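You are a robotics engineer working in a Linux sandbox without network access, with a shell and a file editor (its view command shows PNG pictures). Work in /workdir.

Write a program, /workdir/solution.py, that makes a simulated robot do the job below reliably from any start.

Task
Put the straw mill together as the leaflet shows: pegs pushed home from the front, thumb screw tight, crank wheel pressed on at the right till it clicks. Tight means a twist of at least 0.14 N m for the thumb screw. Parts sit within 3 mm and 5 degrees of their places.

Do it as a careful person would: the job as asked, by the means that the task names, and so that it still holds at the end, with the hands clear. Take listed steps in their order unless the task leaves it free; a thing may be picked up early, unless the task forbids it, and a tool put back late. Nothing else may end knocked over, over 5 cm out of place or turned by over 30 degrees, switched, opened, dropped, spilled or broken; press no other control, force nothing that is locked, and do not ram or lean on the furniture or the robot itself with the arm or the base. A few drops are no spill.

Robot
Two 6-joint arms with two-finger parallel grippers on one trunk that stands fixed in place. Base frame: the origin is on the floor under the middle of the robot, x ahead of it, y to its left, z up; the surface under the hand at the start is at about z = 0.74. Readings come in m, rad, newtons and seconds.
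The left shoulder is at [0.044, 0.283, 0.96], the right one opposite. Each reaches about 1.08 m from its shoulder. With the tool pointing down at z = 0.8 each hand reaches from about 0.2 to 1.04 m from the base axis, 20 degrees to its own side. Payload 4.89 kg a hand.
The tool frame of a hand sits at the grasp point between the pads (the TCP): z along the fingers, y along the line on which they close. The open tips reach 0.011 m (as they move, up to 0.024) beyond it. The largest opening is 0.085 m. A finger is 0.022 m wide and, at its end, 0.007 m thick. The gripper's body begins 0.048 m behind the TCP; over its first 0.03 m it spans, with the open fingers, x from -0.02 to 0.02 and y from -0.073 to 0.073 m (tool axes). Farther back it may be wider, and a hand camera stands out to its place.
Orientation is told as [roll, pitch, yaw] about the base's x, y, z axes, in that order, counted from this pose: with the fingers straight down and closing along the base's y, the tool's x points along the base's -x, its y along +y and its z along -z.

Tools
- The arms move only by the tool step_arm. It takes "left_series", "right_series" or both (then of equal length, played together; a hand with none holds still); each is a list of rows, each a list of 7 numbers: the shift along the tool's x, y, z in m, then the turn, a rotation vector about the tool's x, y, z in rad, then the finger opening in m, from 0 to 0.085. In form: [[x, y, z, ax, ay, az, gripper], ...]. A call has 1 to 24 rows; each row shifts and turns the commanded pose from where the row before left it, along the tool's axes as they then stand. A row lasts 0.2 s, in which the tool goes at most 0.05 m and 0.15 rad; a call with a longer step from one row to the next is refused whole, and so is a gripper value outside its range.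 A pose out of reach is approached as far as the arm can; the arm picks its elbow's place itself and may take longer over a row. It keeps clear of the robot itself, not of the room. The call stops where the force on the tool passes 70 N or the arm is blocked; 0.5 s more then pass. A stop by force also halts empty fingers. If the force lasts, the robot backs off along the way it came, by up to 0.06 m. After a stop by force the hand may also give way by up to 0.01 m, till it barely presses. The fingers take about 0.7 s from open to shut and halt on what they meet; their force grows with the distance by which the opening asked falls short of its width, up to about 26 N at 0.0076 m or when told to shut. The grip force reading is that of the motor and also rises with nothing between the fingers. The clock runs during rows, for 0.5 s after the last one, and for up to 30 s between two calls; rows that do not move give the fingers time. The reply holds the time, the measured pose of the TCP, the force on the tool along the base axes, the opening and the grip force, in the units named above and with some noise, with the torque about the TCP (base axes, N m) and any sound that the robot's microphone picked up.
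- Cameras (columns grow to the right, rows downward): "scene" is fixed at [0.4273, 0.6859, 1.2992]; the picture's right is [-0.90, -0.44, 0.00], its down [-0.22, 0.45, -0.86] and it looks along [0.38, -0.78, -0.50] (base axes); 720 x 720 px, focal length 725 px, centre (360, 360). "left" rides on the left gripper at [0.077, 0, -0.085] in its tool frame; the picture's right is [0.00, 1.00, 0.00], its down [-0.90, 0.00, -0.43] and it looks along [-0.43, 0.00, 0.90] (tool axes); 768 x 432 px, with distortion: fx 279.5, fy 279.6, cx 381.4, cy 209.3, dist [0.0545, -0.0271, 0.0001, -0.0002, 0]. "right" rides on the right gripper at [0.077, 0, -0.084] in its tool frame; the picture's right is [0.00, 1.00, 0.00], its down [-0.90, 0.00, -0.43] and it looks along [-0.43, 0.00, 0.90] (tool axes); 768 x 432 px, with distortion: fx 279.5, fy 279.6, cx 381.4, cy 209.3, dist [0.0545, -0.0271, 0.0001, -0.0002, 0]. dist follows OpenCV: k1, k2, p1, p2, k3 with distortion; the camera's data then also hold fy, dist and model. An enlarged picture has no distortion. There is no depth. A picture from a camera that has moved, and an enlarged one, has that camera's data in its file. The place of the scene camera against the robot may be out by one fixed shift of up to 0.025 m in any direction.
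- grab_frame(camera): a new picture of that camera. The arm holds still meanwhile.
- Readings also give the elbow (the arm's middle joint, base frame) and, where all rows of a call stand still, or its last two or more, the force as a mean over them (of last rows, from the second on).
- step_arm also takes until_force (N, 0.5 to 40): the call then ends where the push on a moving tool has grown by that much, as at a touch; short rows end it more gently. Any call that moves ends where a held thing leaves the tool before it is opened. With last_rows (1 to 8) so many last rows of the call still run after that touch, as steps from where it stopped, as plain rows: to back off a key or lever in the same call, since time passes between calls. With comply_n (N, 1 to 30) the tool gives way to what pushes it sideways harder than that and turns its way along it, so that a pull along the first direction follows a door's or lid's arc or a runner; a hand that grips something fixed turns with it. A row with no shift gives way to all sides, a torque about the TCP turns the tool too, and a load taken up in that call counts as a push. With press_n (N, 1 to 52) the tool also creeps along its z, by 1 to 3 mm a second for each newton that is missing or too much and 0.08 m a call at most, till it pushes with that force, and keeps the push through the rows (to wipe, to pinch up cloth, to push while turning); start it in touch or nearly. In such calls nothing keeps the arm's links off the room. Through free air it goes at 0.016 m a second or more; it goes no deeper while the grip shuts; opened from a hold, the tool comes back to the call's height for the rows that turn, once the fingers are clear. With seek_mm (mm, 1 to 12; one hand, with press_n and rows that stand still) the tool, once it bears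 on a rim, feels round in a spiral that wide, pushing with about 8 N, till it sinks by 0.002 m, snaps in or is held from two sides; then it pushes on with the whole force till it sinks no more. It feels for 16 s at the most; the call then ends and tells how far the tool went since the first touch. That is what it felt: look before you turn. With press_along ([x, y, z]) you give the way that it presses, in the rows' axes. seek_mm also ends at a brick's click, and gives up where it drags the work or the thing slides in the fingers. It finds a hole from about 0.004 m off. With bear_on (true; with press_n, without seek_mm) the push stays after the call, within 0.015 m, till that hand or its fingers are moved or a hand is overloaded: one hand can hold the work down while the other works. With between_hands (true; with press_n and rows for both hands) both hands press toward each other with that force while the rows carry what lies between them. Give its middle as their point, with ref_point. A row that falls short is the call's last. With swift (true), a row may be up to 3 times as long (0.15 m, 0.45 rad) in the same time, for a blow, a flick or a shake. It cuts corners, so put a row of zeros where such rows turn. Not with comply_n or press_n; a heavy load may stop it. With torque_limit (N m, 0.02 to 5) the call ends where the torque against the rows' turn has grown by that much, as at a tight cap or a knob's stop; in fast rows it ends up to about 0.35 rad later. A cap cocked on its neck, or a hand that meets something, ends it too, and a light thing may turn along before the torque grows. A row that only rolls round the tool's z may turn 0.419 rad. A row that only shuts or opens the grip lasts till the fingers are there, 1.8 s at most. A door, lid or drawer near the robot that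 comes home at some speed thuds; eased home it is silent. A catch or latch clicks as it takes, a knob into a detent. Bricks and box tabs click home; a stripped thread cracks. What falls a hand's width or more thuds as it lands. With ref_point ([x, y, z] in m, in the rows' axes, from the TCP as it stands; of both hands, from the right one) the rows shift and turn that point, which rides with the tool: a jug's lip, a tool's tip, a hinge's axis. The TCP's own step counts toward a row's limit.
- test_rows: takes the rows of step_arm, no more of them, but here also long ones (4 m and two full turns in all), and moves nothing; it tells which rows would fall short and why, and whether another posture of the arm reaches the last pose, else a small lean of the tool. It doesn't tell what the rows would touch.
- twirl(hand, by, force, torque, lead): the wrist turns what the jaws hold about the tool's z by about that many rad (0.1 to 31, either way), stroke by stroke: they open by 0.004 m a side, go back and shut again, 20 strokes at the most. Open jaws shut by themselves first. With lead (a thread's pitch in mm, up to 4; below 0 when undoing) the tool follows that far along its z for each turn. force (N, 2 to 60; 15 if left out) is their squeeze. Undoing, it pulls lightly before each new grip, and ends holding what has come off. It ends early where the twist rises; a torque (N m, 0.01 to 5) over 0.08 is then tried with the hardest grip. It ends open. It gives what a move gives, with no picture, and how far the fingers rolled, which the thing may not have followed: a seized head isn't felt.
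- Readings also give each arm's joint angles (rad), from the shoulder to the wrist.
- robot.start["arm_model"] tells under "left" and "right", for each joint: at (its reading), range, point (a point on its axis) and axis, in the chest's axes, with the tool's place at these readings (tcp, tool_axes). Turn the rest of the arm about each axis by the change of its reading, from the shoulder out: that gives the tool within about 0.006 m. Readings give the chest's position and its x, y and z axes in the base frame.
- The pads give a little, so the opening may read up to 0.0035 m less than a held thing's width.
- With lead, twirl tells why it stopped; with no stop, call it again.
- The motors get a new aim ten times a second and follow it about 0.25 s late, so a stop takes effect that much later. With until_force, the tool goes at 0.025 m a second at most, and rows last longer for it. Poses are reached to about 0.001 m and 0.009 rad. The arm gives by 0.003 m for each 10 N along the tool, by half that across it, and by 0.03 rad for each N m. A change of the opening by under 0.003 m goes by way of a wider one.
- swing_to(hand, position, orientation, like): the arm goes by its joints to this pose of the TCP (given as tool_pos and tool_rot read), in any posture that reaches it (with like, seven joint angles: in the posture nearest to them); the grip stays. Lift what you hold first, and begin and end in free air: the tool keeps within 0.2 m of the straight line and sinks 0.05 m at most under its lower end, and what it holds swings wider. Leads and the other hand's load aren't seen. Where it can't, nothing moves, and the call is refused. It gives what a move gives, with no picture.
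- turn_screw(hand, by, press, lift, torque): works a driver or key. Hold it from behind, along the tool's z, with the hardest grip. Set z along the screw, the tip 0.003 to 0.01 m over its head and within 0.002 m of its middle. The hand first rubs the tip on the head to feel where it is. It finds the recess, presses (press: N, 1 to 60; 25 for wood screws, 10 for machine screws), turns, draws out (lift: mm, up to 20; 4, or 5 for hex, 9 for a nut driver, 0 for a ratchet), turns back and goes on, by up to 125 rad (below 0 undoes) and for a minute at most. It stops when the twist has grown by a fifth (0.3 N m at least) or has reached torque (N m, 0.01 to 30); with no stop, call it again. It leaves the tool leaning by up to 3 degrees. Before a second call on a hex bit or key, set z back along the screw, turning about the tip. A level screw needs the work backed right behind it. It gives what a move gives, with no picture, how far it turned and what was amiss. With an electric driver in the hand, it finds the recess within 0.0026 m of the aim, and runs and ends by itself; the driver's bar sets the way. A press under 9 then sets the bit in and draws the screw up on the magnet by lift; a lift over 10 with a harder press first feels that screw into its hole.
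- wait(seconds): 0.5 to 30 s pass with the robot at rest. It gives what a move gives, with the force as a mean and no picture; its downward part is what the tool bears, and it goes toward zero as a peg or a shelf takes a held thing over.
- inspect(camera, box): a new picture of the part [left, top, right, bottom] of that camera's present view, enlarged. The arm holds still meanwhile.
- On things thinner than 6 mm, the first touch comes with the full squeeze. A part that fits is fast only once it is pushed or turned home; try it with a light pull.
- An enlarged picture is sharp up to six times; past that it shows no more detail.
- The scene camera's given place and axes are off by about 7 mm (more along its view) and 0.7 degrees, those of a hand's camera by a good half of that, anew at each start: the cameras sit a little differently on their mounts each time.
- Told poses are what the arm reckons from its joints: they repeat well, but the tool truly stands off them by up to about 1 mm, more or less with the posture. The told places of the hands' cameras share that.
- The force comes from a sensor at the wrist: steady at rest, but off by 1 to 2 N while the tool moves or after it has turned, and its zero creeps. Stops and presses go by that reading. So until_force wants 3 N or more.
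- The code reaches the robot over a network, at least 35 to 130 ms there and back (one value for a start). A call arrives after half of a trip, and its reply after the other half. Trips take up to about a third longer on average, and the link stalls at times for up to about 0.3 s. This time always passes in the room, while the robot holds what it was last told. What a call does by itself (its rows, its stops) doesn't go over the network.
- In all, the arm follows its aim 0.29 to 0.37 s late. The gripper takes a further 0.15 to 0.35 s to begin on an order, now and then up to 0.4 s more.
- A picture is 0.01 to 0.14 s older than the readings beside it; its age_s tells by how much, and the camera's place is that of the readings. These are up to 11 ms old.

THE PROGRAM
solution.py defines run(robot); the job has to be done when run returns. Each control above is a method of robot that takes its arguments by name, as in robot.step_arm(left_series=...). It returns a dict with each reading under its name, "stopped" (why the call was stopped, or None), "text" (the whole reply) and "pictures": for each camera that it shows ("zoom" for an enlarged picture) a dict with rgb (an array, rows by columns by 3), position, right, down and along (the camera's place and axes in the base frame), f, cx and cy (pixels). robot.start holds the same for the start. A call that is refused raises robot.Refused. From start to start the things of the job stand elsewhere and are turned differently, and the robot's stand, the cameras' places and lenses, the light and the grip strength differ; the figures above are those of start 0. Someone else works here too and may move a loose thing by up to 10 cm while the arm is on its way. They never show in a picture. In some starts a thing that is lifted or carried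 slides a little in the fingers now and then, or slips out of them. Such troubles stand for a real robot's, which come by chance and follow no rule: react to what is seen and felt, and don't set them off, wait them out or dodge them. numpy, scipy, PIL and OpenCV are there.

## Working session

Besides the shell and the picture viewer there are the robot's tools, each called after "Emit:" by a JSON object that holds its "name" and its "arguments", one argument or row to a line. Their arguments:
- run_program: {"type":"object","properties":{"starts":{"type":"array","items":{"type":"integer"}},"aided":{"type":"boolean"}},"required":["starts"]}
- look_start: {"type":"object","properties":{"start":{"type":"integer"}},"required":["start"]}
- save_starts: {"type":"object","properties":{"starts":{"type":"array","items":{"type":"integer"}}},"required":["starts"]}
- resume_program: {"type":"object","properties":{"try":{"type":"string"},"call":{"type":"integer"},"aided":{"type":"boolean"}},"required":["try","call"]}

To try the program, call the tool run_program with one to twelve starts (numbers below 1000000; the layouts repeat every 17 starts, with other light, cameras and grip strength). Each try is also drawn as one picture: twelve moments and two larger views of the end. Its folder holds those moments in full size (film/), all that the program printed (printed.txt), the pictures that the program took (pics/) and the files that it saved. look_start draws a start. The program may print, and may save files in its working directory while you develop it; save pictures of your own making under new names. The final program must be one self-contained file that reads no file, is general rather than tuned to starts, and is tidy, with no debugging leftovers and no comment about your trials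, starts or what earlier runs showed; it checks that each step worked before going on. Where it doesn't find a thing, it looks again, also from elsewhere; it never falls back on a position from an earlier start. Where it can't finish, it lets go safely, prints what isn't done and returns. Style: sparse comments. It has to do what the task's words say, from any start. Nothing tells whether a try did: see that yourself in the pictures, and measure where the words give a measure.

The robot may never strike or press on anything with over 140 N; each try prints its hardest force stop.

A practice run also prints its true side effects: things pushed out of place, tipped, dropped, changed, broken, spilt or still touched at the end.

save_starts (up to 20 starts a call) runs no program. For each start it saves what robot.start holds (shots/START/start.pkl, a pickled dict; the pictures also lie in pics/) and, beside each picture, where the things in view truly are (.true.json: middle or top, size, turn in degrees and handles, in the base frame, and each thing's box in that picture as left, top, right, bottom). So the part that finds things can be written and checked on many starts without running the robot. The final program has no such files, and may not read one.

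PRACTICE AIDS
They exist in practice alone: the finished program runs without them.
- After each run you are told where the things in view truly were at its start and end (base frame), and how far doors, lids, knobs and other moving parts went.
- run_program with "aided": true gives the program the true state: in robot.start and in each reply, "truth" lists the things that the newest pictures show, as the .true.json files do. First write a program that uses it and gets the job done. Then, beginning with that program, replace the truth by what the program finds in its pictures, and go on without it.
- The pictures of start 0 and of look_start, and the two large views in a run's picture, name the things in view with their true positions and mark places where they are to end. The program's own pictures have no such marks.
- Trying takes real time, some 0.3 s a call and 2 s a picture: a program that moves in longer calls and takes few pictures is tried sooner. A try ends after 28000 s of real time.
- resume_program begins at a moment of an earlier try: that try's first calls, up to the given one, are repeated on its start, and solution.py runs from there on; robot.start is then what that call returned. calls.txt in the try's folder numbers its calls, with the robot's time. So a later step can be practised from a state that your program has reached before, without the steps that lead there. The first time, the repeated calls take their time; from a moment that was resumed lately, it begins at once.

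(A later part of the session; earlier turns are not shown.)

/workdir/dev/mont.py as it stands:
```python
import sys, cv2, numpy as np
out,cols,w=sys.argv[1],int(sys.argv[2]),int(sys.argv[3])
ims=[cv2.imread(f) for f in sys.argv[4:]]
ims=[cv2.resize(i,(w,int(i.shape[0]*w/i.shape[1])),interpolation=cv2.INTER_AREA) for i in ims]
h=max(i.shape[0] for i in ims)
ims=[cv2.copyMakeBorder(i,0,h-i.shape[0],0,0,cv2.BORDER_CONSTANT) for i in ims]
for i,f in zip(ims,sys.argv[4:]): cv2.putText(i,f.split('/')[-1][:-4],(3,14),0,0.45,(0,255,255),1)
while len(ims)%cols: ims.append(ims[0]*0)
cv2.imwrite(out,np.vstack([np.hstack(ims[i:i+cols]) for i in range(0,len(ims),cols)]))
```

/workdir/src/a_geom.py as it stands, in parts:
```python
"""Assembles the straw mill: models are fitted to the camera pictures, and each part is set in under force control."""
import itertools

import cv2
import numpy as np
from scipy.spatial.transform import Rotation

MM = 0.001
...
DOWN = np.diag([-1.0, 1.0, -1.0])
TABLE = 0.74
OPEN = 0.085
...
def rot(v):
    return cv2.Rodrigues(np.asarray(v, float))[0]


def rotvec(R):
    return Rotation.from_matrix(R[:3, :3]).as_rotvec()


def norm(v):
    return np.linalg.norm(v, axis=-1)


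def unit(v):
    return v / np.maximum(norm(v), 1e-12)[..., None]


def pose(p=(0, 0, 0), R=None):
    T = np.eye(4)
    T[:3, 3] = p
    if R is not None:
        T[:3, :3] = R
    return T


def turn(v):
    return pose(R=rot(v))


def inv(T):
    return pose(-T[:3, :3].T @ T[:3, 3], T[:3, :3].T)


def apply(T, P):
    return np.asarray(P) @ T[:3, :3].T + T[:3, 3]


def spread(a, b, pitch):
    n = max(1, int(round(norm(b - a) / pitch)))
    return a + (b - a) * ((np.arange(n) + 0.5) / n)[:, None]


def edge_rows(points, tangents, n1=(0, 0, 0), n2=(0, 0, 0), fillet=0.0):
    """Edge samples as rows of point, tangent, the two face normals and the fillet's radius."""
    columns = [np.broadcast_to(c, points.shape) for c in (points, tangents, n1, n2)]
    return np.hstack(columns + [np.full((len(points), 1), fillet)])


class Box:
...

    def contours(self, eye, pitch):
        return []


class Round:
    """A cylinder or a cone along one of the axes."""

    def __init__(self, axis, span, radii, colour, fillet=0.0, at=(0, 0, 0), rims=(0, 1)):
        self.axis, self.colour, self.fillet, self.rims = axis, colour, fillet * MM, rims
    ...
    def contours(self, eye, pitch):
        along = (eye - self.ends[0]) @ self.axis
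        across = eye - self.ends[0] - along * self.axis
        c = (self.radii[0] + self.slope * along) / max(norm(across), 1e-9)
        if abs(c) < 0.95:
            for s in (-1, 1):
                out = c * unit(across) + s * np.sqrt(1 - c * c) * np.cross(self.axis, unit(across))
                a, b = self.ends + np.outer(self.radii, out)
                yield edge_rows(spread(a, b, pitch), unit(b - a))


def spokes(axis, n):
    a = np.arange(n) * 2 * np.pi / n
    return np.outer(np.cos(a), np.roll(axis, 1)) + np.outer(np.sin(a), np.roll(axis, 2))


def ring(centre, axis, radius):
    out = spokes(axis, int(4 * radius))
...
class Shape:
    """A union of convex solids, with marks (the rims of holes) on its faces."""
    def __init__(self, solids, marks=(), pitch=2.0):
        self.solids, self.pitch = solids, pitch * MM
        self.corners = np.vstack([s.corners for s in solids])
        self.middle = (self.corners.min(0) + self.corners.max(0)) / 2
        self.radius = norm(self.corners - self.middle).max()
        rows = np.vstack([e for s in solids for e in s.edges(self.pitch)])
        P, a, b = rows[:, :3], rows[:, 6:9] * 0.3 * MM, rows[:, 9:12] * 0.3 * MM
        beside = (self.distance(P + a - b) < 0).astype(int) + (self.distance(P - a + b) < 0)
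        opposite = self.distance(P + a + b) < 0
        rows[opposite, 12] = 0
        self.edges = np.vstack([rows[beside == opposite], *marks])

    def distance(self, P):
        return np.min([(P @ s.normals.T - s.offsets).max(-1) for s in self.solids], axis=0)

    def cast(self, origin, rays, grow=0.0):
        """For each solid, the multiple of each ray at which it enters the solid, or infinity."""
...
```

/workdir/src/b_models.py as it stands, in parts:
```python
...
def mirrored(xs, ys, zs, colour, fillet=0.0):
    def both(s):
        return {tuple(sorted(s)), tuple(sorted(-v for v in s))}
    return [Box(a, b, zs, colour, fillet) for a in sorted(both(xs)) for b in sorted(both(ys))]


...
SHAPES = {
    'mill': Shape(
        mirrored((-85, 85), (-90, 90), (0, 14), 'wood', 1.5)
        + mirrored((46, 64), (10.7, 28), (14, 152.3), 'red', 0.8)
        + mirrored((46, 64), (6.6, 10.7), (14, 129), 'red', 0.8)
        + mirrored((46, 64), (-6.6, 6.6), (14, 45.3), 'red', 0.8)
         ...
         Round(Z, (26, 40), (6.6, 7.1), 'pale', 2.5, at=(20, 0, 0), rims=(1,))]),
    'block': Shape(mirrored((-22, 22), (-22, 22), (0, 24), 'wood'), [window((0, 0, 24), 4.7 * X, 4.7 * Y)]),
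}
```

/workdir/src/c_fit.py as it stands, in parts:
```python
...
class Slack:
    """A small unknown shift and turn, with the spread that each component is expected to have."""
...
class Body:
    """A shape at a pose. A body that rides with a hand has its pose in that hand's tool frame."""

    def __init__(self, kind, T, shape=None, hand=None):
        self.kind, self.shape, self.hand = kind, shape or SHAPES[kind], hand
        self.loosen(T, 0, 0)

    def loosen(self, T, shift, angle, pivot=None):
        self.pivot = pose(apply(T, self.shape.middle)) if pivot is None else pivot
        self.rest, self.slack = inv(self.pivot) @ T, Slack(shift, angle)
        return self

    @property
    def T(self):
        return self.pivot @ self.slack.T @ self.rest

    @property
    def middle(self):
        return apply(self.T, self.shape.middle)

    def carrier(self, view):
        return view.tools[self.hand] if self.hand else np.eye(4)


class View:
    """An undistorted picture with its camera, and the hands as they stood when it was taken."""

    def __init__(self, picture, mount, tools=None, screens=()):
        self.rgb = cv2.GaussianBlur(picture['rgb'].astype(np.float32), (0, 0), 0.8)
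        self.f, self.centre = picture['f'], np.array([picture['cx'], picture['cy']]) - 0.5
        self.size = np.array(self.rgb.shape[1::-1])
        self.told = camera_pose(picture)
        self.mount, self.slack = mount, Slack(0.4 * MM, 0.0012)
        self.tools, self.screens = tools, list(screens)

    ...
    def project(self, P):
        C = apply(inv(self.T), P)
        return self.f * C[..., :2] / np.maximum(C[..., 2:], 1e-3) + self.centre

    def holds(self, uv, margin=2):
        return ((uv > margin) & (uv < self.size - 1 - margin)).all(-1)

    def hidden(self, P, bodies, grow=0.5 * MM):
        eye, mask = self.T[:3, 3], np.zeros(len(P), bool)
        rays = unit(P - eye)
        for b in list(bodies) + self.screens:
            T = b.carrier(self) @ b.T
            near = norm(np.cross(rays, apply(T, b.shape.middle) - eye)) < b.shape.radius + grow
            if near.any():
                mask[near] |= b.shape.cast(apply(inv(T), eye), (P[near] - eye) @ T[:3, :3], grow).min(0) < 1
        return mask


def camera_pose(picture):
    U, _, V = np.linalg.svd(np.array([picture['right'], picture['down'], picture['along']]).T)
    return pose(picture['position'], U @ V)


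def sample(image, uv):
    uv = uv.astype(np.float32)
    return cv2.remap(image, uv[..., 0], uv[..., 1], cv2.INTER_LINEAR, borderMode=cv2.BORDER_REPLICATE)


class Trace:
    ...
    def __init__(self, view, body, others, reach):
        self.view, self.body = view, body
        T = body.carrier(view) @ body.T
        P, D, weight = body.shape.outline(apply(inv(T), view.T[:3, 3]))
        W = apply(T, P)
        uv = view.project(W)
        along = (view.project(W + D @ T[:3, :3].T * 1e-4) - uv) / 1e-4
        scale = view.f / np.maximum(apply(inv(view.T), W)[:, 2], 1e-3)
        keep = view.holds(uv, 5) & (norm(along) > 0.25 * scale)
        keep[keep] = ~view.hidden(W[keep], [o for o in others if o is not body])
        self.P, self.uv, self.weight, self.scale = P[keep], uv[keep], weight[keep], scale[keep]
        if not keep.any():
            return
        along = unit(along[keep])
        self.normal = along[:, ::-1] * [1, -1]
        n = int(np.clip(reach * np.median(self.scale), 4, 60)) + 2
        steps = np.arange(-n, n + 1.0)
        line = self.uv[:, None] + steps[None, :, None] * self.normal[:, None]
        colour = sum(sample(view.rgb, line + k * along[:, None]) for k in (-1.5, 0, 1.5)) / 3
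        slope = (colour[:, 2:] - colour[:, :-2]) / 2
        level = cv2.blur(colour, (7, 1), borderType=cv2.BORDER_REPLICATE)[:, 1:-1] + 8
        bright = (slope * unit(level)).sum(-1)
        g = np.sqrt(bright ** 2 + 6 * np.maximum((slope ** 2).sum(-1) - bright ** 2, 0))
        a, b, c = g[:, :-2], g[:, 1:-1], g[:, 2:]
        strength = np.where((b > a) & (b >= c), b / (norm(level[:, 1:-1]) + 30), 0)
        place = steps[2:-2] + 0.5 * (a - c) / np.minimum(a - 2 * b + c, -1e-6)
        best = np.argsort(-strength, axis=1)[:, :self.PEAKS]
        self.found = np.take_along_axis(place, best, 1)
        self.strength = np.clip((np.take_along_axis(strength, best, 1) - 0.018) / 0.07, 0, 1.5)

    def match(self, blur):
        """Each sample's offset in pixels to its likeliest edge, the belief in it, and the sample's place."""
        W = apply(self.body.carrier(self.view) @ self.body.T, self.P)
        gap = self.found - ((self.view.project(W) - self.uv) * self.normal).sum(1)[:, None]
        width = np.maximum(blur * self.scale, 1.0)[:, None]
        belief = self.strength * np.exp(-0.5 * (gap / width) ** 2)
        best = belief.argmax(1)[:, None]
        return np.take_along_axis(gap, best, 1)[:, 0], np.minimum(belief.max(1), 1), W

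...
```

View /workdir/views/a.png

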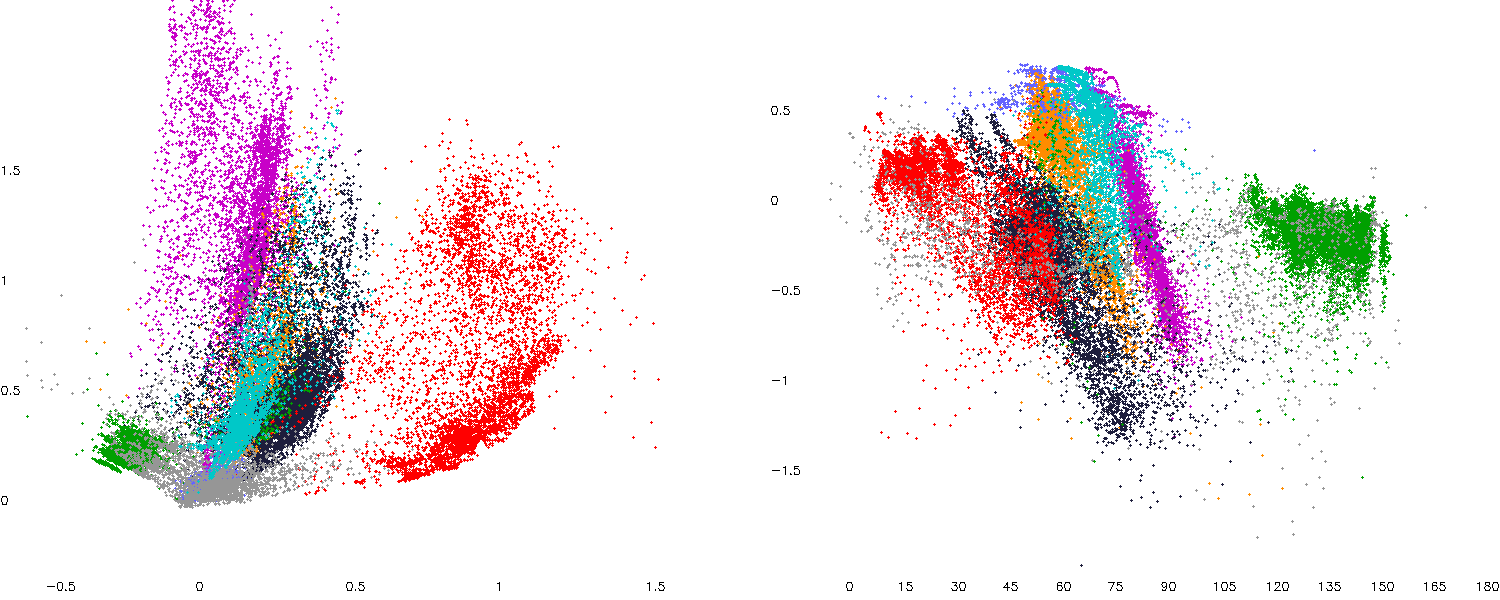

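```bash
cd /workdir; python3 - <<'E'
s=open('src/a_geom.py').read()
s=s.replace("import itertools\n","import functools\nimport itertools\n").replace("from scipy.spatial.transform","from scipy import ndimage\nfrom scipy.spatial.transform")
s=s.replace('''        self.radius = norm(self.corners - self.middle).max()
        rows = np.vstack([e for s in solids for e in s.edges(self.pitch)])
''','''        self.radius = norm(self.corners - self.middle).max()

    @functools.cached_property
    def skin(self):
        P = np.vstack([s.skin(max(self.pitch, 3 * MM)) for s in self.solids])
        return P[self.distance(P) > -0.2 * MM]

    @functools.cached_property
    def edges(self):
        rows = np.vstack([e for s in self.solids for e in s.edges(self.pitch)])
''').replace("self.solids, self.pitch = solids, pitch * MM","self.solids, self.marks, self.pitch = solids, marks, pitch * MM")
s=s.replace("        self.edges = np.vstack([rows[beside == opposite], *marks])","        return np.vstack([rows[beside == opposite], *self.marks])")
s=s.replace('''    def contours(self, eye, pitch):
        return []
''','''    def contours(self, eye, pitch):
        return []

    def skin(self, pitch):
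        ticks = [np.linspace(a, b, int(np.ceil((b - a) / pitch)) + 1) for a, b in zip(self.lo, self.hi)]
        P = np.stack(np.meshgrid(*ticks), -1).reshape(-1, 3)
        return P[((P == self.lo) | (P == self.hi)).any(1)]
''')
s=s.replace('''                yield edge_rows(spread(a, b, pitch), unit(b - a))

''','''                yield edge_rows(spread(a, b, pitch), unit(b - a))

    def skin(self, pitch):
        (a, b), (ra, rb) = self.ends, self.radii
        rings = [(a + k * (b - a), ra + k * (rb - ra)) for k in np.linspace(0, 1, int(norm(b - a) / pitch) + 2)]
        rings += [(c, r) for c, full in ((a, ra), (b, rb)) for r in np.arange(0, full, pitch)]
        return np.vstack([c + r * spokes(self.axis, int(2 * np.pi * r / pitch) + 1) for c, r in rings])

''')
open('src/a_geom.py','w').write(s)
s=open('src/c_fit.py').read()
s=s.replace('''    """A shape at a pose. A body that rides with a hand has its pose in that hand's tool frame."""

    def __init__(self, kind, T, shape=None, hand=None):
        self.kind, self.shape, self.hand = kind, shape or SHAPES[kind], hand
''','''    """A shape at a pose, which a fit may change about a pivot."""

    def __init__(self, kind, T, shape=None):
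        self.kind, self.shape = kind, shape or SHAPES[kind]
''').replace('''
    def carrier(self, view):
        return view.tools[self.hand] if self.hand else np.eye(4)
''','').replace("tools=None, ","").replace("self.tools, self.screens = tools, list(screens)","self.screens = list(screens)")
s=s.replace("b.carrier(self) @ b.T","b.T").replace("self.body.carrier(self.view) @ ","").replace("body.carrier(view) @ ","")
s=s.replace("with its camera, and the hands as they stood when it was taken","with its camera, and the parts of the robot that screen it")
open('src/c_fit.py','w').write(s)
s=open('src/b_models.py').read()
s=s.replace('''4.7 * Y)]),
}''','''4.7 * Y)]),
    'cradle': Shape(mirrored((-42, 42), (-42, 42), (-25, -20), 'wood')
                    + mirrored((-42, 42), (13, 20), (-20, -15), 'wood')),
    'leaflet': Shape([Box((-210, 210), (23 * k, 23 * k + 23), (33 * k, 33 * k + 20), 'white') for k in range(8)],
                     pitch=8.0),
}''')
open('src/b_models.py','w').write(s)
E
cat > src/d_find.py <<'E'

# ---------------------------------------------------------------- finding things

COLOURS = ('green', 'red', 'dark', 'wood', 'pale', 'brass', 'white', 'steel')


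def ramp(v, a, b):
    return np.clip((v - a) / (b - a), 0, 1)


def band(v, a, b, c, d):
    return np.minimum(ramp(v, a, b), ramp(v, d, c))


def colour_maps(rgb):
    """How well each pixel goes with each of COLOURS; the green table top sets white balance and brightness."""
    r, g, b = np.moveaxis(rgb, -1, 0)
    table = (g > 1.08 * r) & (g > 1.03 * b) & (g > 45)
    ref = np.median(rgb[table], 0) if table.mean() > 0.03 else np.array([100, 130, 104])
    tint = np.clip(np.sqrt(1.03 * ref[0] / ref[2]), 0.9, 1.1)
    hsv = cv2.cvtColor((rgb * [1 / tint, 1, tint] / ref[1]).astype(np.float32), cv2.COLOR_RGB2HSV)
    h, s, v = np.moveaxis(hsv, -1, 0)
    h = (h + 60) % 360 - 60
    tinted = ramp(s, 0.08, 0.16) * ramp(v, 0.1, 0.2)
    green = band(h, 75, 95, 165, 185) * ramp(s, 0.06, 0.12) * ramp(v, 0.15, 0.3)
    return np.dstack([
        green,
        band(h, -30, -20, 13, 19) * ramp(s, 0.2, 0.35) * tinted,
        band(h, 0, 10, 34, 50) * ramp(v, 1.4, 1.05) * tinted,
        band(h, 20, 27, 44, 54) * ramp(v, 0.5, 0.95) * ramp(s, 0.9, 0.7) * tinted,
        band(h, 34, 41, 58, 68) * ramp(v, 0.8, 1.15) * ramp(s, 0.75, 0.55) * tinted,
        band(h, 36, 43, 68, 80) * ramp(s, 0.4, 0.65) * tinted,
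        ramp(s, 0.22, 0.14) * ramp(v, 0.95, 1.2) * (1 - green),
        (1 - green) * ramp(s, 0.5, 0.25)]).astype(np.float32)


class Chart:
    """What several views say about the colour at each place of level planes above the table."""

    def __init__(self, views, lo, hi, cell, screens=()):
        self.views, self.cell, self.levels = views, cell, {}
        ticks = [np.arange(a, b, cell) for a, b in zip(lo[:2], hi[:2])]
        self.grid = np.stack(np.meshgrid(*ticks, [TABLE], indexing='ij'), -1)[:, :, 0]
        self.maps = []
        for v in views:
            uv = np.stack(np.meshgrid(*(np.arange(1.5, n, 4) for n in v.size)), -1)
            rays = np.dstack([(uv - v.centre) / v.f, np.ones(uv.shape[:2])])
            clear = ~v.hidden(apply(v.T, 2 * rays.reshape(-1, 3)), screens, 2 * MM).reshape(uv.shape[:2])
            clear = cv2.resize(clear.astype(np.float32), tuple(map(int, v.size)))[..., None]
            self.maps.append(np.dstack([colour_maps(v.rgb) * clear, clear]))

    def level(self, height):
        """The mean of each colour over the views, and whether any view sees the table through the place."""
        key = int(round(height / (5 * MM)))
        if key not in self.levels:
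            total, bare = 0, 0
            for v, maps in zip(self.views, self.maps):
                uv = v.project(self.grid + key * 5 * MM * Z)
                seen = sample(maps, uv) * v.holds(uv)[..., None]
                total, bare = total + seen, np.maximum(bare, seen[..., 0])
            self.levels[key] = np.moveaxis(total[..., :-1] / np.maximum(total[..., -1:], 1), -1, 0).copy(), bare
        return self.levels[key]

    def score(self, shape, T):
        """For each place: how well the shape's top, and a margin round it, go with the colours there."""
        n = int((shape.radius + norm(shape.middle)) / self.cell) + 5
        ticks = np.arange(-n, n + 1) * self.cell
        starts = np.stack(np.meshgrid(ticks, ticks, [1.0], indexing='ij'), -1)[:, :, 0]
        hits = shape.cast(apply(inv(T), starts), np.broadcast_to(-T[2, :3], starts.shape))
        inside = np.isfinite(hits.min(0))
        away, nearest = ndimage.distance_transform_edt(~inside, return_indices=True)
        owner, margin = hits.argmin(0)[tuple(nearest)], (away > 1) & (away < 3.5)
        masks = {}
        for k in np.unique(owner):
            height = 5 * MM * round(np.mean(1 - hits[k][inside & (owner == k)]) / (5 * MM))
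            key = height, COLOURS.index(shape.solids[k].colour)
            masks[key] = masks.get(key, False) | (owner == k)
        contrast = inside / inside.sum() - 0.5 * margin / margin.sum()
        bare = np.maximum(self.level(0)[1], self.level(min(masks)[0])[1])
        total = correlate(bare, 0.5 * margin / margin.sum())
        for (height, colour), mask in masks.items():
            colours = self.level(height)[0]
            total += correlate(colours[colour], contrast * mask) - correlate(colours[0], 0.5 * inside * mask / inside.sum())
        return total / 1.5

    def search(self, kind, poses, count):
        """The best places for a shape in any of the given poses, as pairs of score and pose."""
        scores = np.array([self.score(SHAPES[kind], T) for T in poses])
        best, found = scores.max(0), []
        for _ in range(count):
            i, j = np.unravel_index(best.argmax(), best.shape)
            found.append((float(best[i, j]), pose(self.grid[i, j]) @ poses[scores[:, i, j].argmax()]))
            best[norm(self.grid - self.grid[i, j]) < 0.025] = -1
        return found


def correlate(image, kernel):
    return cv2.filter2D(image, -1, kernel.astype(np.float32), borderType=cv2.BORDER_CONSTANT)


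def headings(count, span=360, first=0.0):
    return [turn(Z * (first + np.radians(span) * k / count)) for k in range(count)]

E
cat > src/e_arm.py <<'E'

# ---------------------------------------------------------------- the arms

class Setback(Exception):
    """A step did not go as it should."""


def tip_reach(width):
    """How far the finger tips stand beyond the TCP at this opening."""
    return np.sqrt(0.0571 ** 2 - (width / 2 - 0.0052) ** 2) - 0.0328


def gripper(width):
    return gripper_shape(int(round(width / MM)))


@functools.lru_cache(None)
def gripper_shape(width):
    w, t, bow = width / 2, tip_reach(width * MM) / MM, 61.5 + 0.135 * width
    boxes = [((-11, 11), (w, w + 7), (t - 38, t)),
             ((-8, 8), (w + 7, w + 13.5), (t - 42, t - 6)),
             ((-13.5, 13.5), (w, w + 20), (t - 58, t - 38)),
             ((-9, 9), (w + 20, w + 31), (t - 58, t - 43)),
             ((-9, 9), (w + 20, (w + 31 + bow) / 2), (t - 75, t - 52)),
             ((-9, 9), (40, bow), (-95, t - 70)),
             ((-17.5, 17.5), (min(w, 14), w + 14), (-68, t - 58)),
             ((-17.5, 17.5), (-30, 30), (-68, -49)),
             ((-19.5, 19.5), (-45, 45), (-103, -68))]
    solids = [b for xs, ys, zs in boxes for b in mirrored(xs, ys, zs, 'black')]
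    fittings = [Box((-54, -30), (-18, 18), (-122, -84), 'black'), Box((64, 99), (-22, 22), (-116, -83), 'black'),
                Box((37, 52), (-7, 7), (-130, -112), 'black'), Box((52, 68), (-7, 7), (-122, -104), 'black')]
    return Shape(solids + fittings + [Round(Z, (-195, -103), 38, 'black')], pitch=8.0)


def segment_distance(P, a, b):
    k = np.clip((P - a) @ (b - a) / ((b - a) @ (b - a)), 0, 1)
    return norm(P - a - k[:, None] * (b - a))


class Hand:
    """One arm: its kinematics (the left arm mirrors the right), its readings and its moves."""
    LINK = 0.047

    def __init__(self, rig, side):
        self.rig, self.side = rig, side
        self.mirror = np.array([1.0, 1.0 if side == 'right' else -1.0, 1.0])
        model = rig.state['arm_model'][side]
        p, across = np.array(model['point']), np.array(model['axis'][1])
        self.shoulder = p[0] + rig.state['chest position']
        self.upper, self.fore = norm(np.cross(p[3] - p[0], across)), norm(np.cross(p[4] - p[3], across))
        self.offset, self.wrist = abs((p[5] - p[0]) @ across), norm(p[6] - p[5])
        self.length = norm(model['tcp'] - p[6])
        self.limits = np.delete(model['range'], 2, 0) + [0.08, -0.08]
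        self.limits[2, 0], self.limits[4] = 0.2, (0.45, np.pi - 0.45)
        self.camera = inv(self.T) @ camera_pose(rig.state['pictures'][side])
        self.home = pose(self.shoulder + self.mirror * [0.44, 0.0, 0.12], DOWN)
        self.opening, self.load, self.grip = OPEN, None, None

    def read(self, name):
        return np.array(self.rig.state[f'{self.side}_{name}'], float)

    @property
    def T(self):
        return pose(self.read('tool_pos'), Rotation.from_euler('xyz', self.read('tool_rot')).as_matrix() @ DOWN)

    @property
    def q(self):
        return np.delete(self.read('joint angles'), 2)

    @property
    def width(self):
        return float(self.read('width'))

    @property
    def force(self):
        return self.read('ft_force')

    def ik(self, T):
        """Joint angles for any array of poses; NaN where a pose is out of reach."""
        x, y, z = (T[..., :3, k] * self.mirror * self.mirror[k] for k in range(3))
        W = (T[..., :3, 3] - self.shoulder) * self.mirror - self.length * z
        with np.errstate(invalid='ignore'):
            pan = np.arctan2(W[..., 1], W[..., 0]) - np.arcsin(self.offset / norm(W[..., :2]))
            out = np.stack([np.cos(pan), np.sin(pan), 0 * pan], -1)
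            side = np.cross(Z, out)
            link = unit(np.cross(z, side))
            V = W - self.wrist * link
            u, v = (V * out).sum(-1), V[..., 2]
            elbow = np.arccos((u * u + v * v - self.upper ** 2 - self.fore ** 2) / (2 * self.upper * self.fore))
            lift = np.arctan2(u, v) - np.arctan2(self.fore * np.sin(elbow), self.upper + self.fore * np.cos(elbow))
            pitch = np.arctan2(-link[..., 2], (link * out).sum(-1))
            q = np.stack([pan, lift, elbow, lift + elbow - pitch, np.arccos((z * side).sum(-1)),
                          np.arctan2((y * link).sum(-1), -(x * link).sum(-1))], -1)
            good = ((q > self.limits[:, 0]) & (q < self.limits[:, 1])).all(-1) & (pitch > -1.6) & (pitch < 1.1)
        return np.where(good[..., None], q, np.nan)

    def chain(self, q):
        """The tool's pose and the arm's links, as pairs of end points."""
        out = np.array([np.cos(q[0]), np.sin(q[0]), 0])
        side = np.array([-out[1], out[0], 0])
        pitch = q[1] + q[2] - q[3]
        link, down = out * np.cos(pitch) - Z * np.sin(pitch), -out * np.sin(pitch) - Z * np.cos(pitch)
        z, b = side * np.cos(q[4]) + down * np.sin(q[4]), side * np.sin(q[4]) - down * np.cos(q[4])
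        x, y = b * np.sin(q[5]) - link * np.cos(q[5]), b * np.cos(q[5]) + link * np.sin(q[5])
        elbow = self.upper * (out * np.sin(q[1]) + Z * np.cos(q[1]))
        w1 = elbow + self.fore * (out * np.sin(q[1] + q[2]) + Z * np.cos(q[1] + q[2]))
        w2 = w1 + self.offset * side
        w3 = w2 + self.wrist * link
        links = [(elbow, w1), (w1 - 0.02 * side, w2), (w2 - 0.025 * link, w3), (w3 - 0.025 * z, w3 + 0.04 * z)]
        R = np.array([x, y, z]).T * np.outer(self.mirror, self.mirror)
        return pose(self.shoulder + (w3 + self.length * z) * self.mirror, R), self.shoulder + np.array(links) * self.mirror

    def bodies(self):
        """The gripper and the links where they stand now."""
        found = [Body('gripper', self.T, gripper(self.width))]
        for a, b in self.chain(self.q)[1]:
            R = Rotation.align_vectors([b - a], [Z])[0].as_matrix()
            found.append(Body('link', pose(a, R), Shape([Round(Z, (-40, norm(b - a) / MM + 40), 45, 'black')])))
        return found

    def play(self, poses, **options):
        """Runs through the poses, a row for each. Tells whether it got to the end unstopped."""
        rows, last = [], self.T
        for T in poses:
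            step, last = inv(last) @ T, T
            rows.append([float(v) for v in (*step[:3, 3], *rotvec(step), self.opening)])
        for part in np.array_split(np.array(rows), -(-len(rows) // 24)):
            if self.rig.call('step_arm', **{f'{self.side}_series': part.tolist()}, **options)['stopped']:
                return False
        return True

    def line(self, T, step=0.015, **options):
        still = [] if 'until_force' in options else [T]
        return self.play(straight(self.T, T, step) + still, **options)

    def set_opening(self, width):
        self.opening = float(np.clip(width, 0, OPEN))
        self.play([self.T] * 3)


def straight(A, B, step, angle=0.1):
    d, w = B[:3, 3] - A[:3, 3], rotvec(inv(A) @ B)
    n = int(max(norm(d) / step, norm(w) / angle)) + 1
    return [pose(A[:3, 3] + d * k / n, A[:3, :3] @ rot(w * k / n)) for k in range(1, n + 1)]


class Rig:
    """The robot with its latest readings, and its cameras with the errors of their mounts."""

    def __init__(self, robot):
        self.robot, self.state = robot, dict(robot.start)
        self.lenses = dict(robot.start['pictures'])
        self.mounts = {name: Slack(0.015, 0.015) if name == 'scene' else Slack(0.006, 0.01) for name in self.lenses}
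        self.hands = [Hand(self, 'right'), Hand(self, 'left')]

    def call(self, name, **arguments):
        try:
            reply = getattr(self.robot, name)(**arguments)
        except self.robot.Refused as refusal:
            raise Setback(f'{name} was refused: {refusal}')
        self.state.update(reply)
        return reply

    def other(self, hand):
        return self.hands[hand is self.hands[0]]

    def photo(self, camera, box):
        picture = self.call('inspect', camera=camera, box=[int(v) for v in box])['pictures']['zoom']
        return View(picture, self.mounts[camera], [b for h in self.hands for b in h.bodies()])

    def eye(self, hand):
        if hand is None:
            return camera_pose(self.lenses['scene']) @ self.mounts['scene'].T
        return hand.T @ hand.camera @ self.mounts[hand.side].T

    def shoot(self, hand, points, border=0.01):
        """An enlarged picture of the points by a hand's camera or, with no hand, by the scene camera."""
        camera = hand.side if hand else 'scene'
        lens = self.lenses[camera]
        size = np.array(lens['rgb'].shape[1::-1])
        C = apply(inv(self.eye(hand)), points)
        scale = lens['f'] / np.maximum(C[:, 2:], 0.02)
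        lo = np.clip(((C[:, :2] - border) * scale).min(0) + [lens['cx'], lens['cy']], 0, size)
        hi = np.clip(((C[:, :2] + border) * scale).max(0) + [lens['cx'], lens['cy']], 0, size)
        half = size * max(((hi - lo) / size).max(), 1 / 6) / 2
        middle = np.clip((lo + hi) / 2, half, size - half)
        return self.photo(camera, [*(middle - half), *(middle + half)])

E
cat > src/probe3.py <<'E'

import pickle
def run(robot):
    rig = Rig(robot)
    log = []
    for hand in rig.hands:
        for x, y, yaw in ((0.42, -0.12, 0.0), (0.72, -0.10, 0.3), (0.80, -0.36, 0.0), (0.58, -0.42, -0.3)):
            hand.line(pose(hand.mirror * [x, y, 1.07], rot(Z * yaw * hand.mirror[1]) @ DOWN), 0.04) if hand.side == 'left' or rig.hands[1].line(rig.hands[1].home, 0.04) else None
            v = rig.photo(hand.side, [100, 0, 668, 320])
            log.append((hand.side, rig.state['pictures']['zoom'], {k: v for k, v in rig.state.items() if k != 'pictures'}))
        hand.line(hand.home, 0.04)
    rig.photo('scene', [0, 0, 720, 720])
    log.append(('scene', rig.state['pictures']['zoom'], {k: v for k, v in rig.state.items() if k != 'pictures'}))
    pickle.dump((robot.start, log), open('survey.pkl', 'wb'))
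E
cat src/[a-m]_*.py src/probe3.py > solution.py
```

```text
(no output)
```

Emit:
{"name": "run_program", "arguments": {
  "starts": [17,2,3,5,6,9]
}}

```text
start 17: the program ran to its end; ended at 27 s after 23 calls; force stops 0; side effects: none; picture: runs/007_start17/film.png
truly, at the start (base frame, m): long pale roller middle [0.915, 0.178, 0.765], turned 81.0 degrees; short dark roller middle [0.995, 0.167, 0.765], turned 71.0 degrees; brass saddle middle [0.795, 0.348, 0.753], turned 6.0 degrees; beech bridge middle [0.97, -0.178, 0.749], turned -105.0 degrees; locking peg middle [0.748, -0.169, 0.749], turned -120.0 degrees; straw guide middle [0.673, 0.018, 0.75], turned 63.0 degrees; locking peg middle [0.748, -0.262, 0.749], turned -79.0 degrees; straw guide middle [0.708, 0.216, 0.75], turned 54.0 degrees; thumb screw middle [0.854, -0.309, 0.762], turned 88.0 degrees; crank wheel middle [0.745, -0.356, 0.76], turned 71.0 degrees
truly, at the end (base frame, m): long pale roller middle [0.915, 0.178, 0.765], turned 81.0 degrees; short dark roller middle [0.995, 0.167, 0.765], turned 71.0 degrees; brass saddle middle [0.795, 0.348, 0.753], turned 6.0 degrees; beech bridge middle [0.97, -0.178, 0.749], turned -105.0 degrees; locking peg middle [0.748, -0.169, 0.749], turned -120.0 degrees; straw guide middle [0.673, 0.018, 0.75], turned 63.0 degrees; locking peg middle [0.748, -0.262, 0.749], turned -79.0 degrees; straw guide middle [0.708, 0.216, 0.75], turned 54.0 degrees; thumb screw middle [0.854, -0.309, 0.762], turned 88.0 degrees; crank wheel middle [0.745, -0.356, 0.76], turned 71.0 degrees; beaded caul middle [0.71, -0.605, 0.747], turned -90.0 degrees

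start 2: the program ran to its end; ended at 29 s after 23 calls; force stops 0; side effects: none; picture: runs/007_start2/film.png
truly, at the start (base frame, m): long pale roller middle [0.824, 0.19, 0.765], turned 78.0 degrees; short dark roller middle [0.904, 0.175, 0.765], turned 68.0 degrees; brass saddle middle [0.69, 0.048, 0.753], turned 2.0 degrees; beech bridge middle [0.681, -0.484, 0.749], turned 179.0 degrees; locking peg middle [0.879, -0.238, 0.749], turned 84.0 degrees; straw guide middle [0.713, 0.222, 0.75], turned -73.0 degrees; locking peg middle [0.697, -0.301, 0.749], turned -63.0 degrees; straw guide middle [0.854, 0.34, 0.75], turned -15.0 degrees; thumb screw middle [0.804, -0.359, 0.766], turned -150.0 degrees; crank wheel middle [0.718, -0.409, 0.76], turned -75.0 degrees; screw block middle [0.804, -0.359, 0.752], turned -60.0 degrees; beaded caul middle [0.71, -0.655, 0.747], turned -90.0 degrees
truly, at the end (base frame, m): long pale roller middle [0.824, 0.19, 0.765], turned 78.0 degrees; short dark roller middle [0.904, 0.175, 0.765], turned 68.0 degrees; brass saddle middle [0.69, 0.048, 0.753], turned 2.0 degrees; beech bridge middle [0.681, -0.484, 0.749], turned 179.0 degrees; locking peg middle [0.879, -0.238, 0.749], turned 84.0 degrees; straw guide middle [0.713, 0.222, 0.75], turned -73.0 degrees; locking peg middle [0.697, -0.301, 0.749], turned -63.0 degrees; straw guide middle [0.854, 0.34, 0.75], turned -15.0 degrees; thumb screw middle [0.804, -0.359, 0.766], turned -150.0 degrees; crank wheel middle [0.718, -0.409, 0.76], turned -75.0 degrees

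start 3: the program ran to its end; ended at 29 s after 23 calls; force stops 0; side effects: none; picture: runs/007_start3/film.png
truly, at the start (base frame, m): long pale roller middle [0.885, 0.123, 0.765], turned 110.0 degrees; short dark roller middle [0.96, 0.152, 0.765], turned 100.0 degrees; brass saddle middle [0.765, -0.047, 0.753], turned 60.0 degrees; beech bridge middle [1.086, -0.463, 0.749], turned 138.0 degrees; locking peg middle [0.78, -0.281, 0.749], turned 100.0 degrees; straw guide middle [0.723, 0.09, 0.75], turned 179.0 degrees; locking peg middle [0.966, -0.372, 0.749], turned -87.0 degrees; straw guide middle [0.954, 0.288, 0.75], turned 41.0 degrees; thumb screw middle [0.92, -0.301, 0.762], turned 100.0 degrees; crank wheel middle [0.797, -0.42, 0.76], turned -93.0 degrees
truly, at the end (base frame, m): long pale roller middle [0.885, 0.123, 0.765], turned 110.0 degrees; short dark roller middle [0.96, 0.152, 0.765], turned 100.0 degrees; brass saddle middle [0.765, -0.047, 0.753], turned 60.0 degrees; beech bridge middle [1.086, -0.463, 0.749], turned 138.0 degrees; locking peg middle [0.78, -0.281, 0.749], turned 100.0 degrees; straw guide middle [0.723, 0.09, 0.75], turned 179.0 degrees; locking peg middle [0.966, -0.372, 0.749], turned -87.0 degrees; straw guide middle [0.954, 0.288, 0.75], turned 41.0 degrees; thumb screw middle [0.92, -0.301, 0.762], turned 100.0 degrees; crank wheel middle [0.797, -0.42, 0.76], turned -93.0 degrees

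start 5: the program ran to its end; ended at 30 s after 23 calls; force stops 0; side effects: none; picture: runs/007_start5/film.png
truly, at the start (base frame, m): long pale roller middle [0.824, 0.121, 0.765], turned 89.0 degrees; short dark roller middle [0.904, 0.12, 0.765], turned 79.0 degrees; brass saddle middle [0.704, 0.134, 0.753], turned 27.0 degrees; beech bridge middle [0.93, -0.424, 0.749], turned 115.0 degrees; locking peg middle [0.835, -0.288, 0.749], turned 52.0 degrees; straw guide middle [1.01, 0.108, 0.75], turned -71.0 degrees; locking peg middle [0.698, -0.339, 0.749], turned -96.0 degrees; straw guide middle [0.682, 0.232, 0.75], turned 129.0 degrees; thumb screw middle [0.817, -0.416, 0.762], turned 45.0 degrees; crank wheel middle [0.712, -0.408, 0.76], turned -118.0 degrees; screw block middle [0.82, -0.448, 0.752], turned -111.0 degrees
truly, at the end (base frame, m): long pale roller middle [0.824, 0.121, 0.765], turned 89.0 degrees; short dark roller middle [0.904, 0.12, 0.765], turned 79.0 degrees; brass saddle middle [0.704, 0.134, 0.753], turned 27.0 degrees; beech bridge middle [0.93, -0.424, 0.749], turned 115.0 degrees; locking peg middle [0.835, -0.288, 0.749], turned 52.0 degrees; straw guide middle [1.01, 0.108, 0.75], turned -71.0 degrees; locking peg middle [0.698, -0.339, 0.749], turned -96.0 degrees; straw guide middle [0.682, 0.232, 0.75], turned 129.0 degrees; thumb screw middle [0.817, -0.416, 0.762], turned 45.0 degrees; crank wheel middle [0.712, -0.408, 0.76], turned -118.0 degrees

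start 6: the program ran to its end; ended at 27 s after 23 calls; force stops 0; side effects: none; picture: runs/007_start6/film.png
truly, at the start (base frame, m): long pale roller middle [0.836, 0.151, 0.765], turned 79.0 degrees; short dark roller middle [0.916, 0.137, 0.765], turned 69.0 degrees; brass saddle middle [0.727, -0.028, 0.753], turned 106.0 degrees; beech bridge middle [1.06, -0.436, 0.749], turned -122.0 degrees; locking peg middle [0.726, -0.215, 0.749], turned 79.0 degrees; straw guide middle [1.05, 0.108, 0.75], turned -74.0 degrees; locking peg middle [0.749, -0.34, 0.749], turned -106.0 degrees; straw guide middle [0.71, 0.176, 0.75], turned 25.0 degrees; thumb screw middle [0.894, -0.409, 0.766], turned -175.0 degrees; crank wheel middle [0.769, -0.435, 0.76], turned -20.0 degrees
truly, at the end (base frame, m): long pale roller middle [0.836, 0.151, 0.765], turned 79.0 degrees; short dark roller middle [0.916, 0.137, 0.765], turned 69.0 degrees; brass saddle middle [0.727, -0.028, 0.753], turned 106.0 degrees; beech bridge middle [1.06, -0.436, 0.749], turned -122.0 degrees; locking peg middle [0.726, -0.215, 0.749], turned 79.0 degrees; straw guide middle [1.05, 0.108, 0.75], turned -74.0 degrees; locking peg middle [0.749, -0.34, 0.749], turned -106.0 degrees; straw guide middle [0.71, 0.176, 0.75], turned 25.0 degrees; thumb screw middle [0.894, -0.409, 0.766], turned -175.0 degrees; crank wheel middle [0.769, -0.435, 0.76], turned -20.0 degrees

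start 9: the program ran to its end; ended at 28 s after 23 calls; force stops 0; side effects: none; picture: runs/007_start9/film.png
truly, at the start (base frame, m): long pale roller middle [0.526, 0.131, 0.765], turned -171.0 degrees; short dark roller middle [0.511, 0.21, 0.765], turned 180.0 degrees; brass saddle middle [0.667, 0.291, 0.753], turned -179.0 degrees; beech bridge middle [0.927, 0.274, 0.749], turned -19.0 degrees; locking peg middle [0.857, 0.173, 0.749], turned -16.0 degrees; straw guide middle [0.615, 0.018, 0.75], turned -146.0 degrees; locking peg middle [0.789, 0.017, 0.749], turned 176.0 degrees; straw guide middle [0.492, 0.035, 0.75], turned 107.0 degrees; thumb screw middle [0.966, 0.19, 0.762], turned -88.0 degrees; crank wheel middle [0.924, 0.019, 0.76], turned 36.0 degrees; straw mill leaflet middle [0.858, 0.498, 0.873], turned -6.0 degrees; roller rest middle [0.514, 0.17, 0.745], turned 4.0 degrees
truly, at the end (base frame, m): long pale roller middle [0.526, 0.131, 0.765], turned -171.0 degrees; short dark roller middle [0.511, 0.21, 0.765], turned 180.0 degrees; brass saddle middle [0.667, 0.291, 0.753], turned -179.0 degrees; beech bridge middle [0.927, 0.274, 0.749], turned -19.0 degrees; locking peg middle [0.857, 0.173, 0.749], turned -16.0 degrees; straw guide middle [0.615, 0.018, 0.75], turned -146.0 degrees; locking peg middle [0.789, 0.017, 0.749], turned 176.0 degrees; straw guide middle [0.492, 0.035, 0.75], turned 107.0 degrees; thumb screw middle [0.966, 0.19, 0.762], turned -88.0 degrees; crank wheel middle [0.924, 0.019, 0.76], turned 36.0 degrees; roller rest middle [0.514, 0.17, 0.745], turned 4.0 degrees; straw mill leaflet middle [0.858, 0.498, 0.873], turned -6.0 degrees
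```

```bash
cd /workdir; python3 dev/mont.py views/a.png 4 400 runs/*_start6/pics/*zoom.png runs/*_start9/pics/*zoom.png
```

```text
(no output)
```

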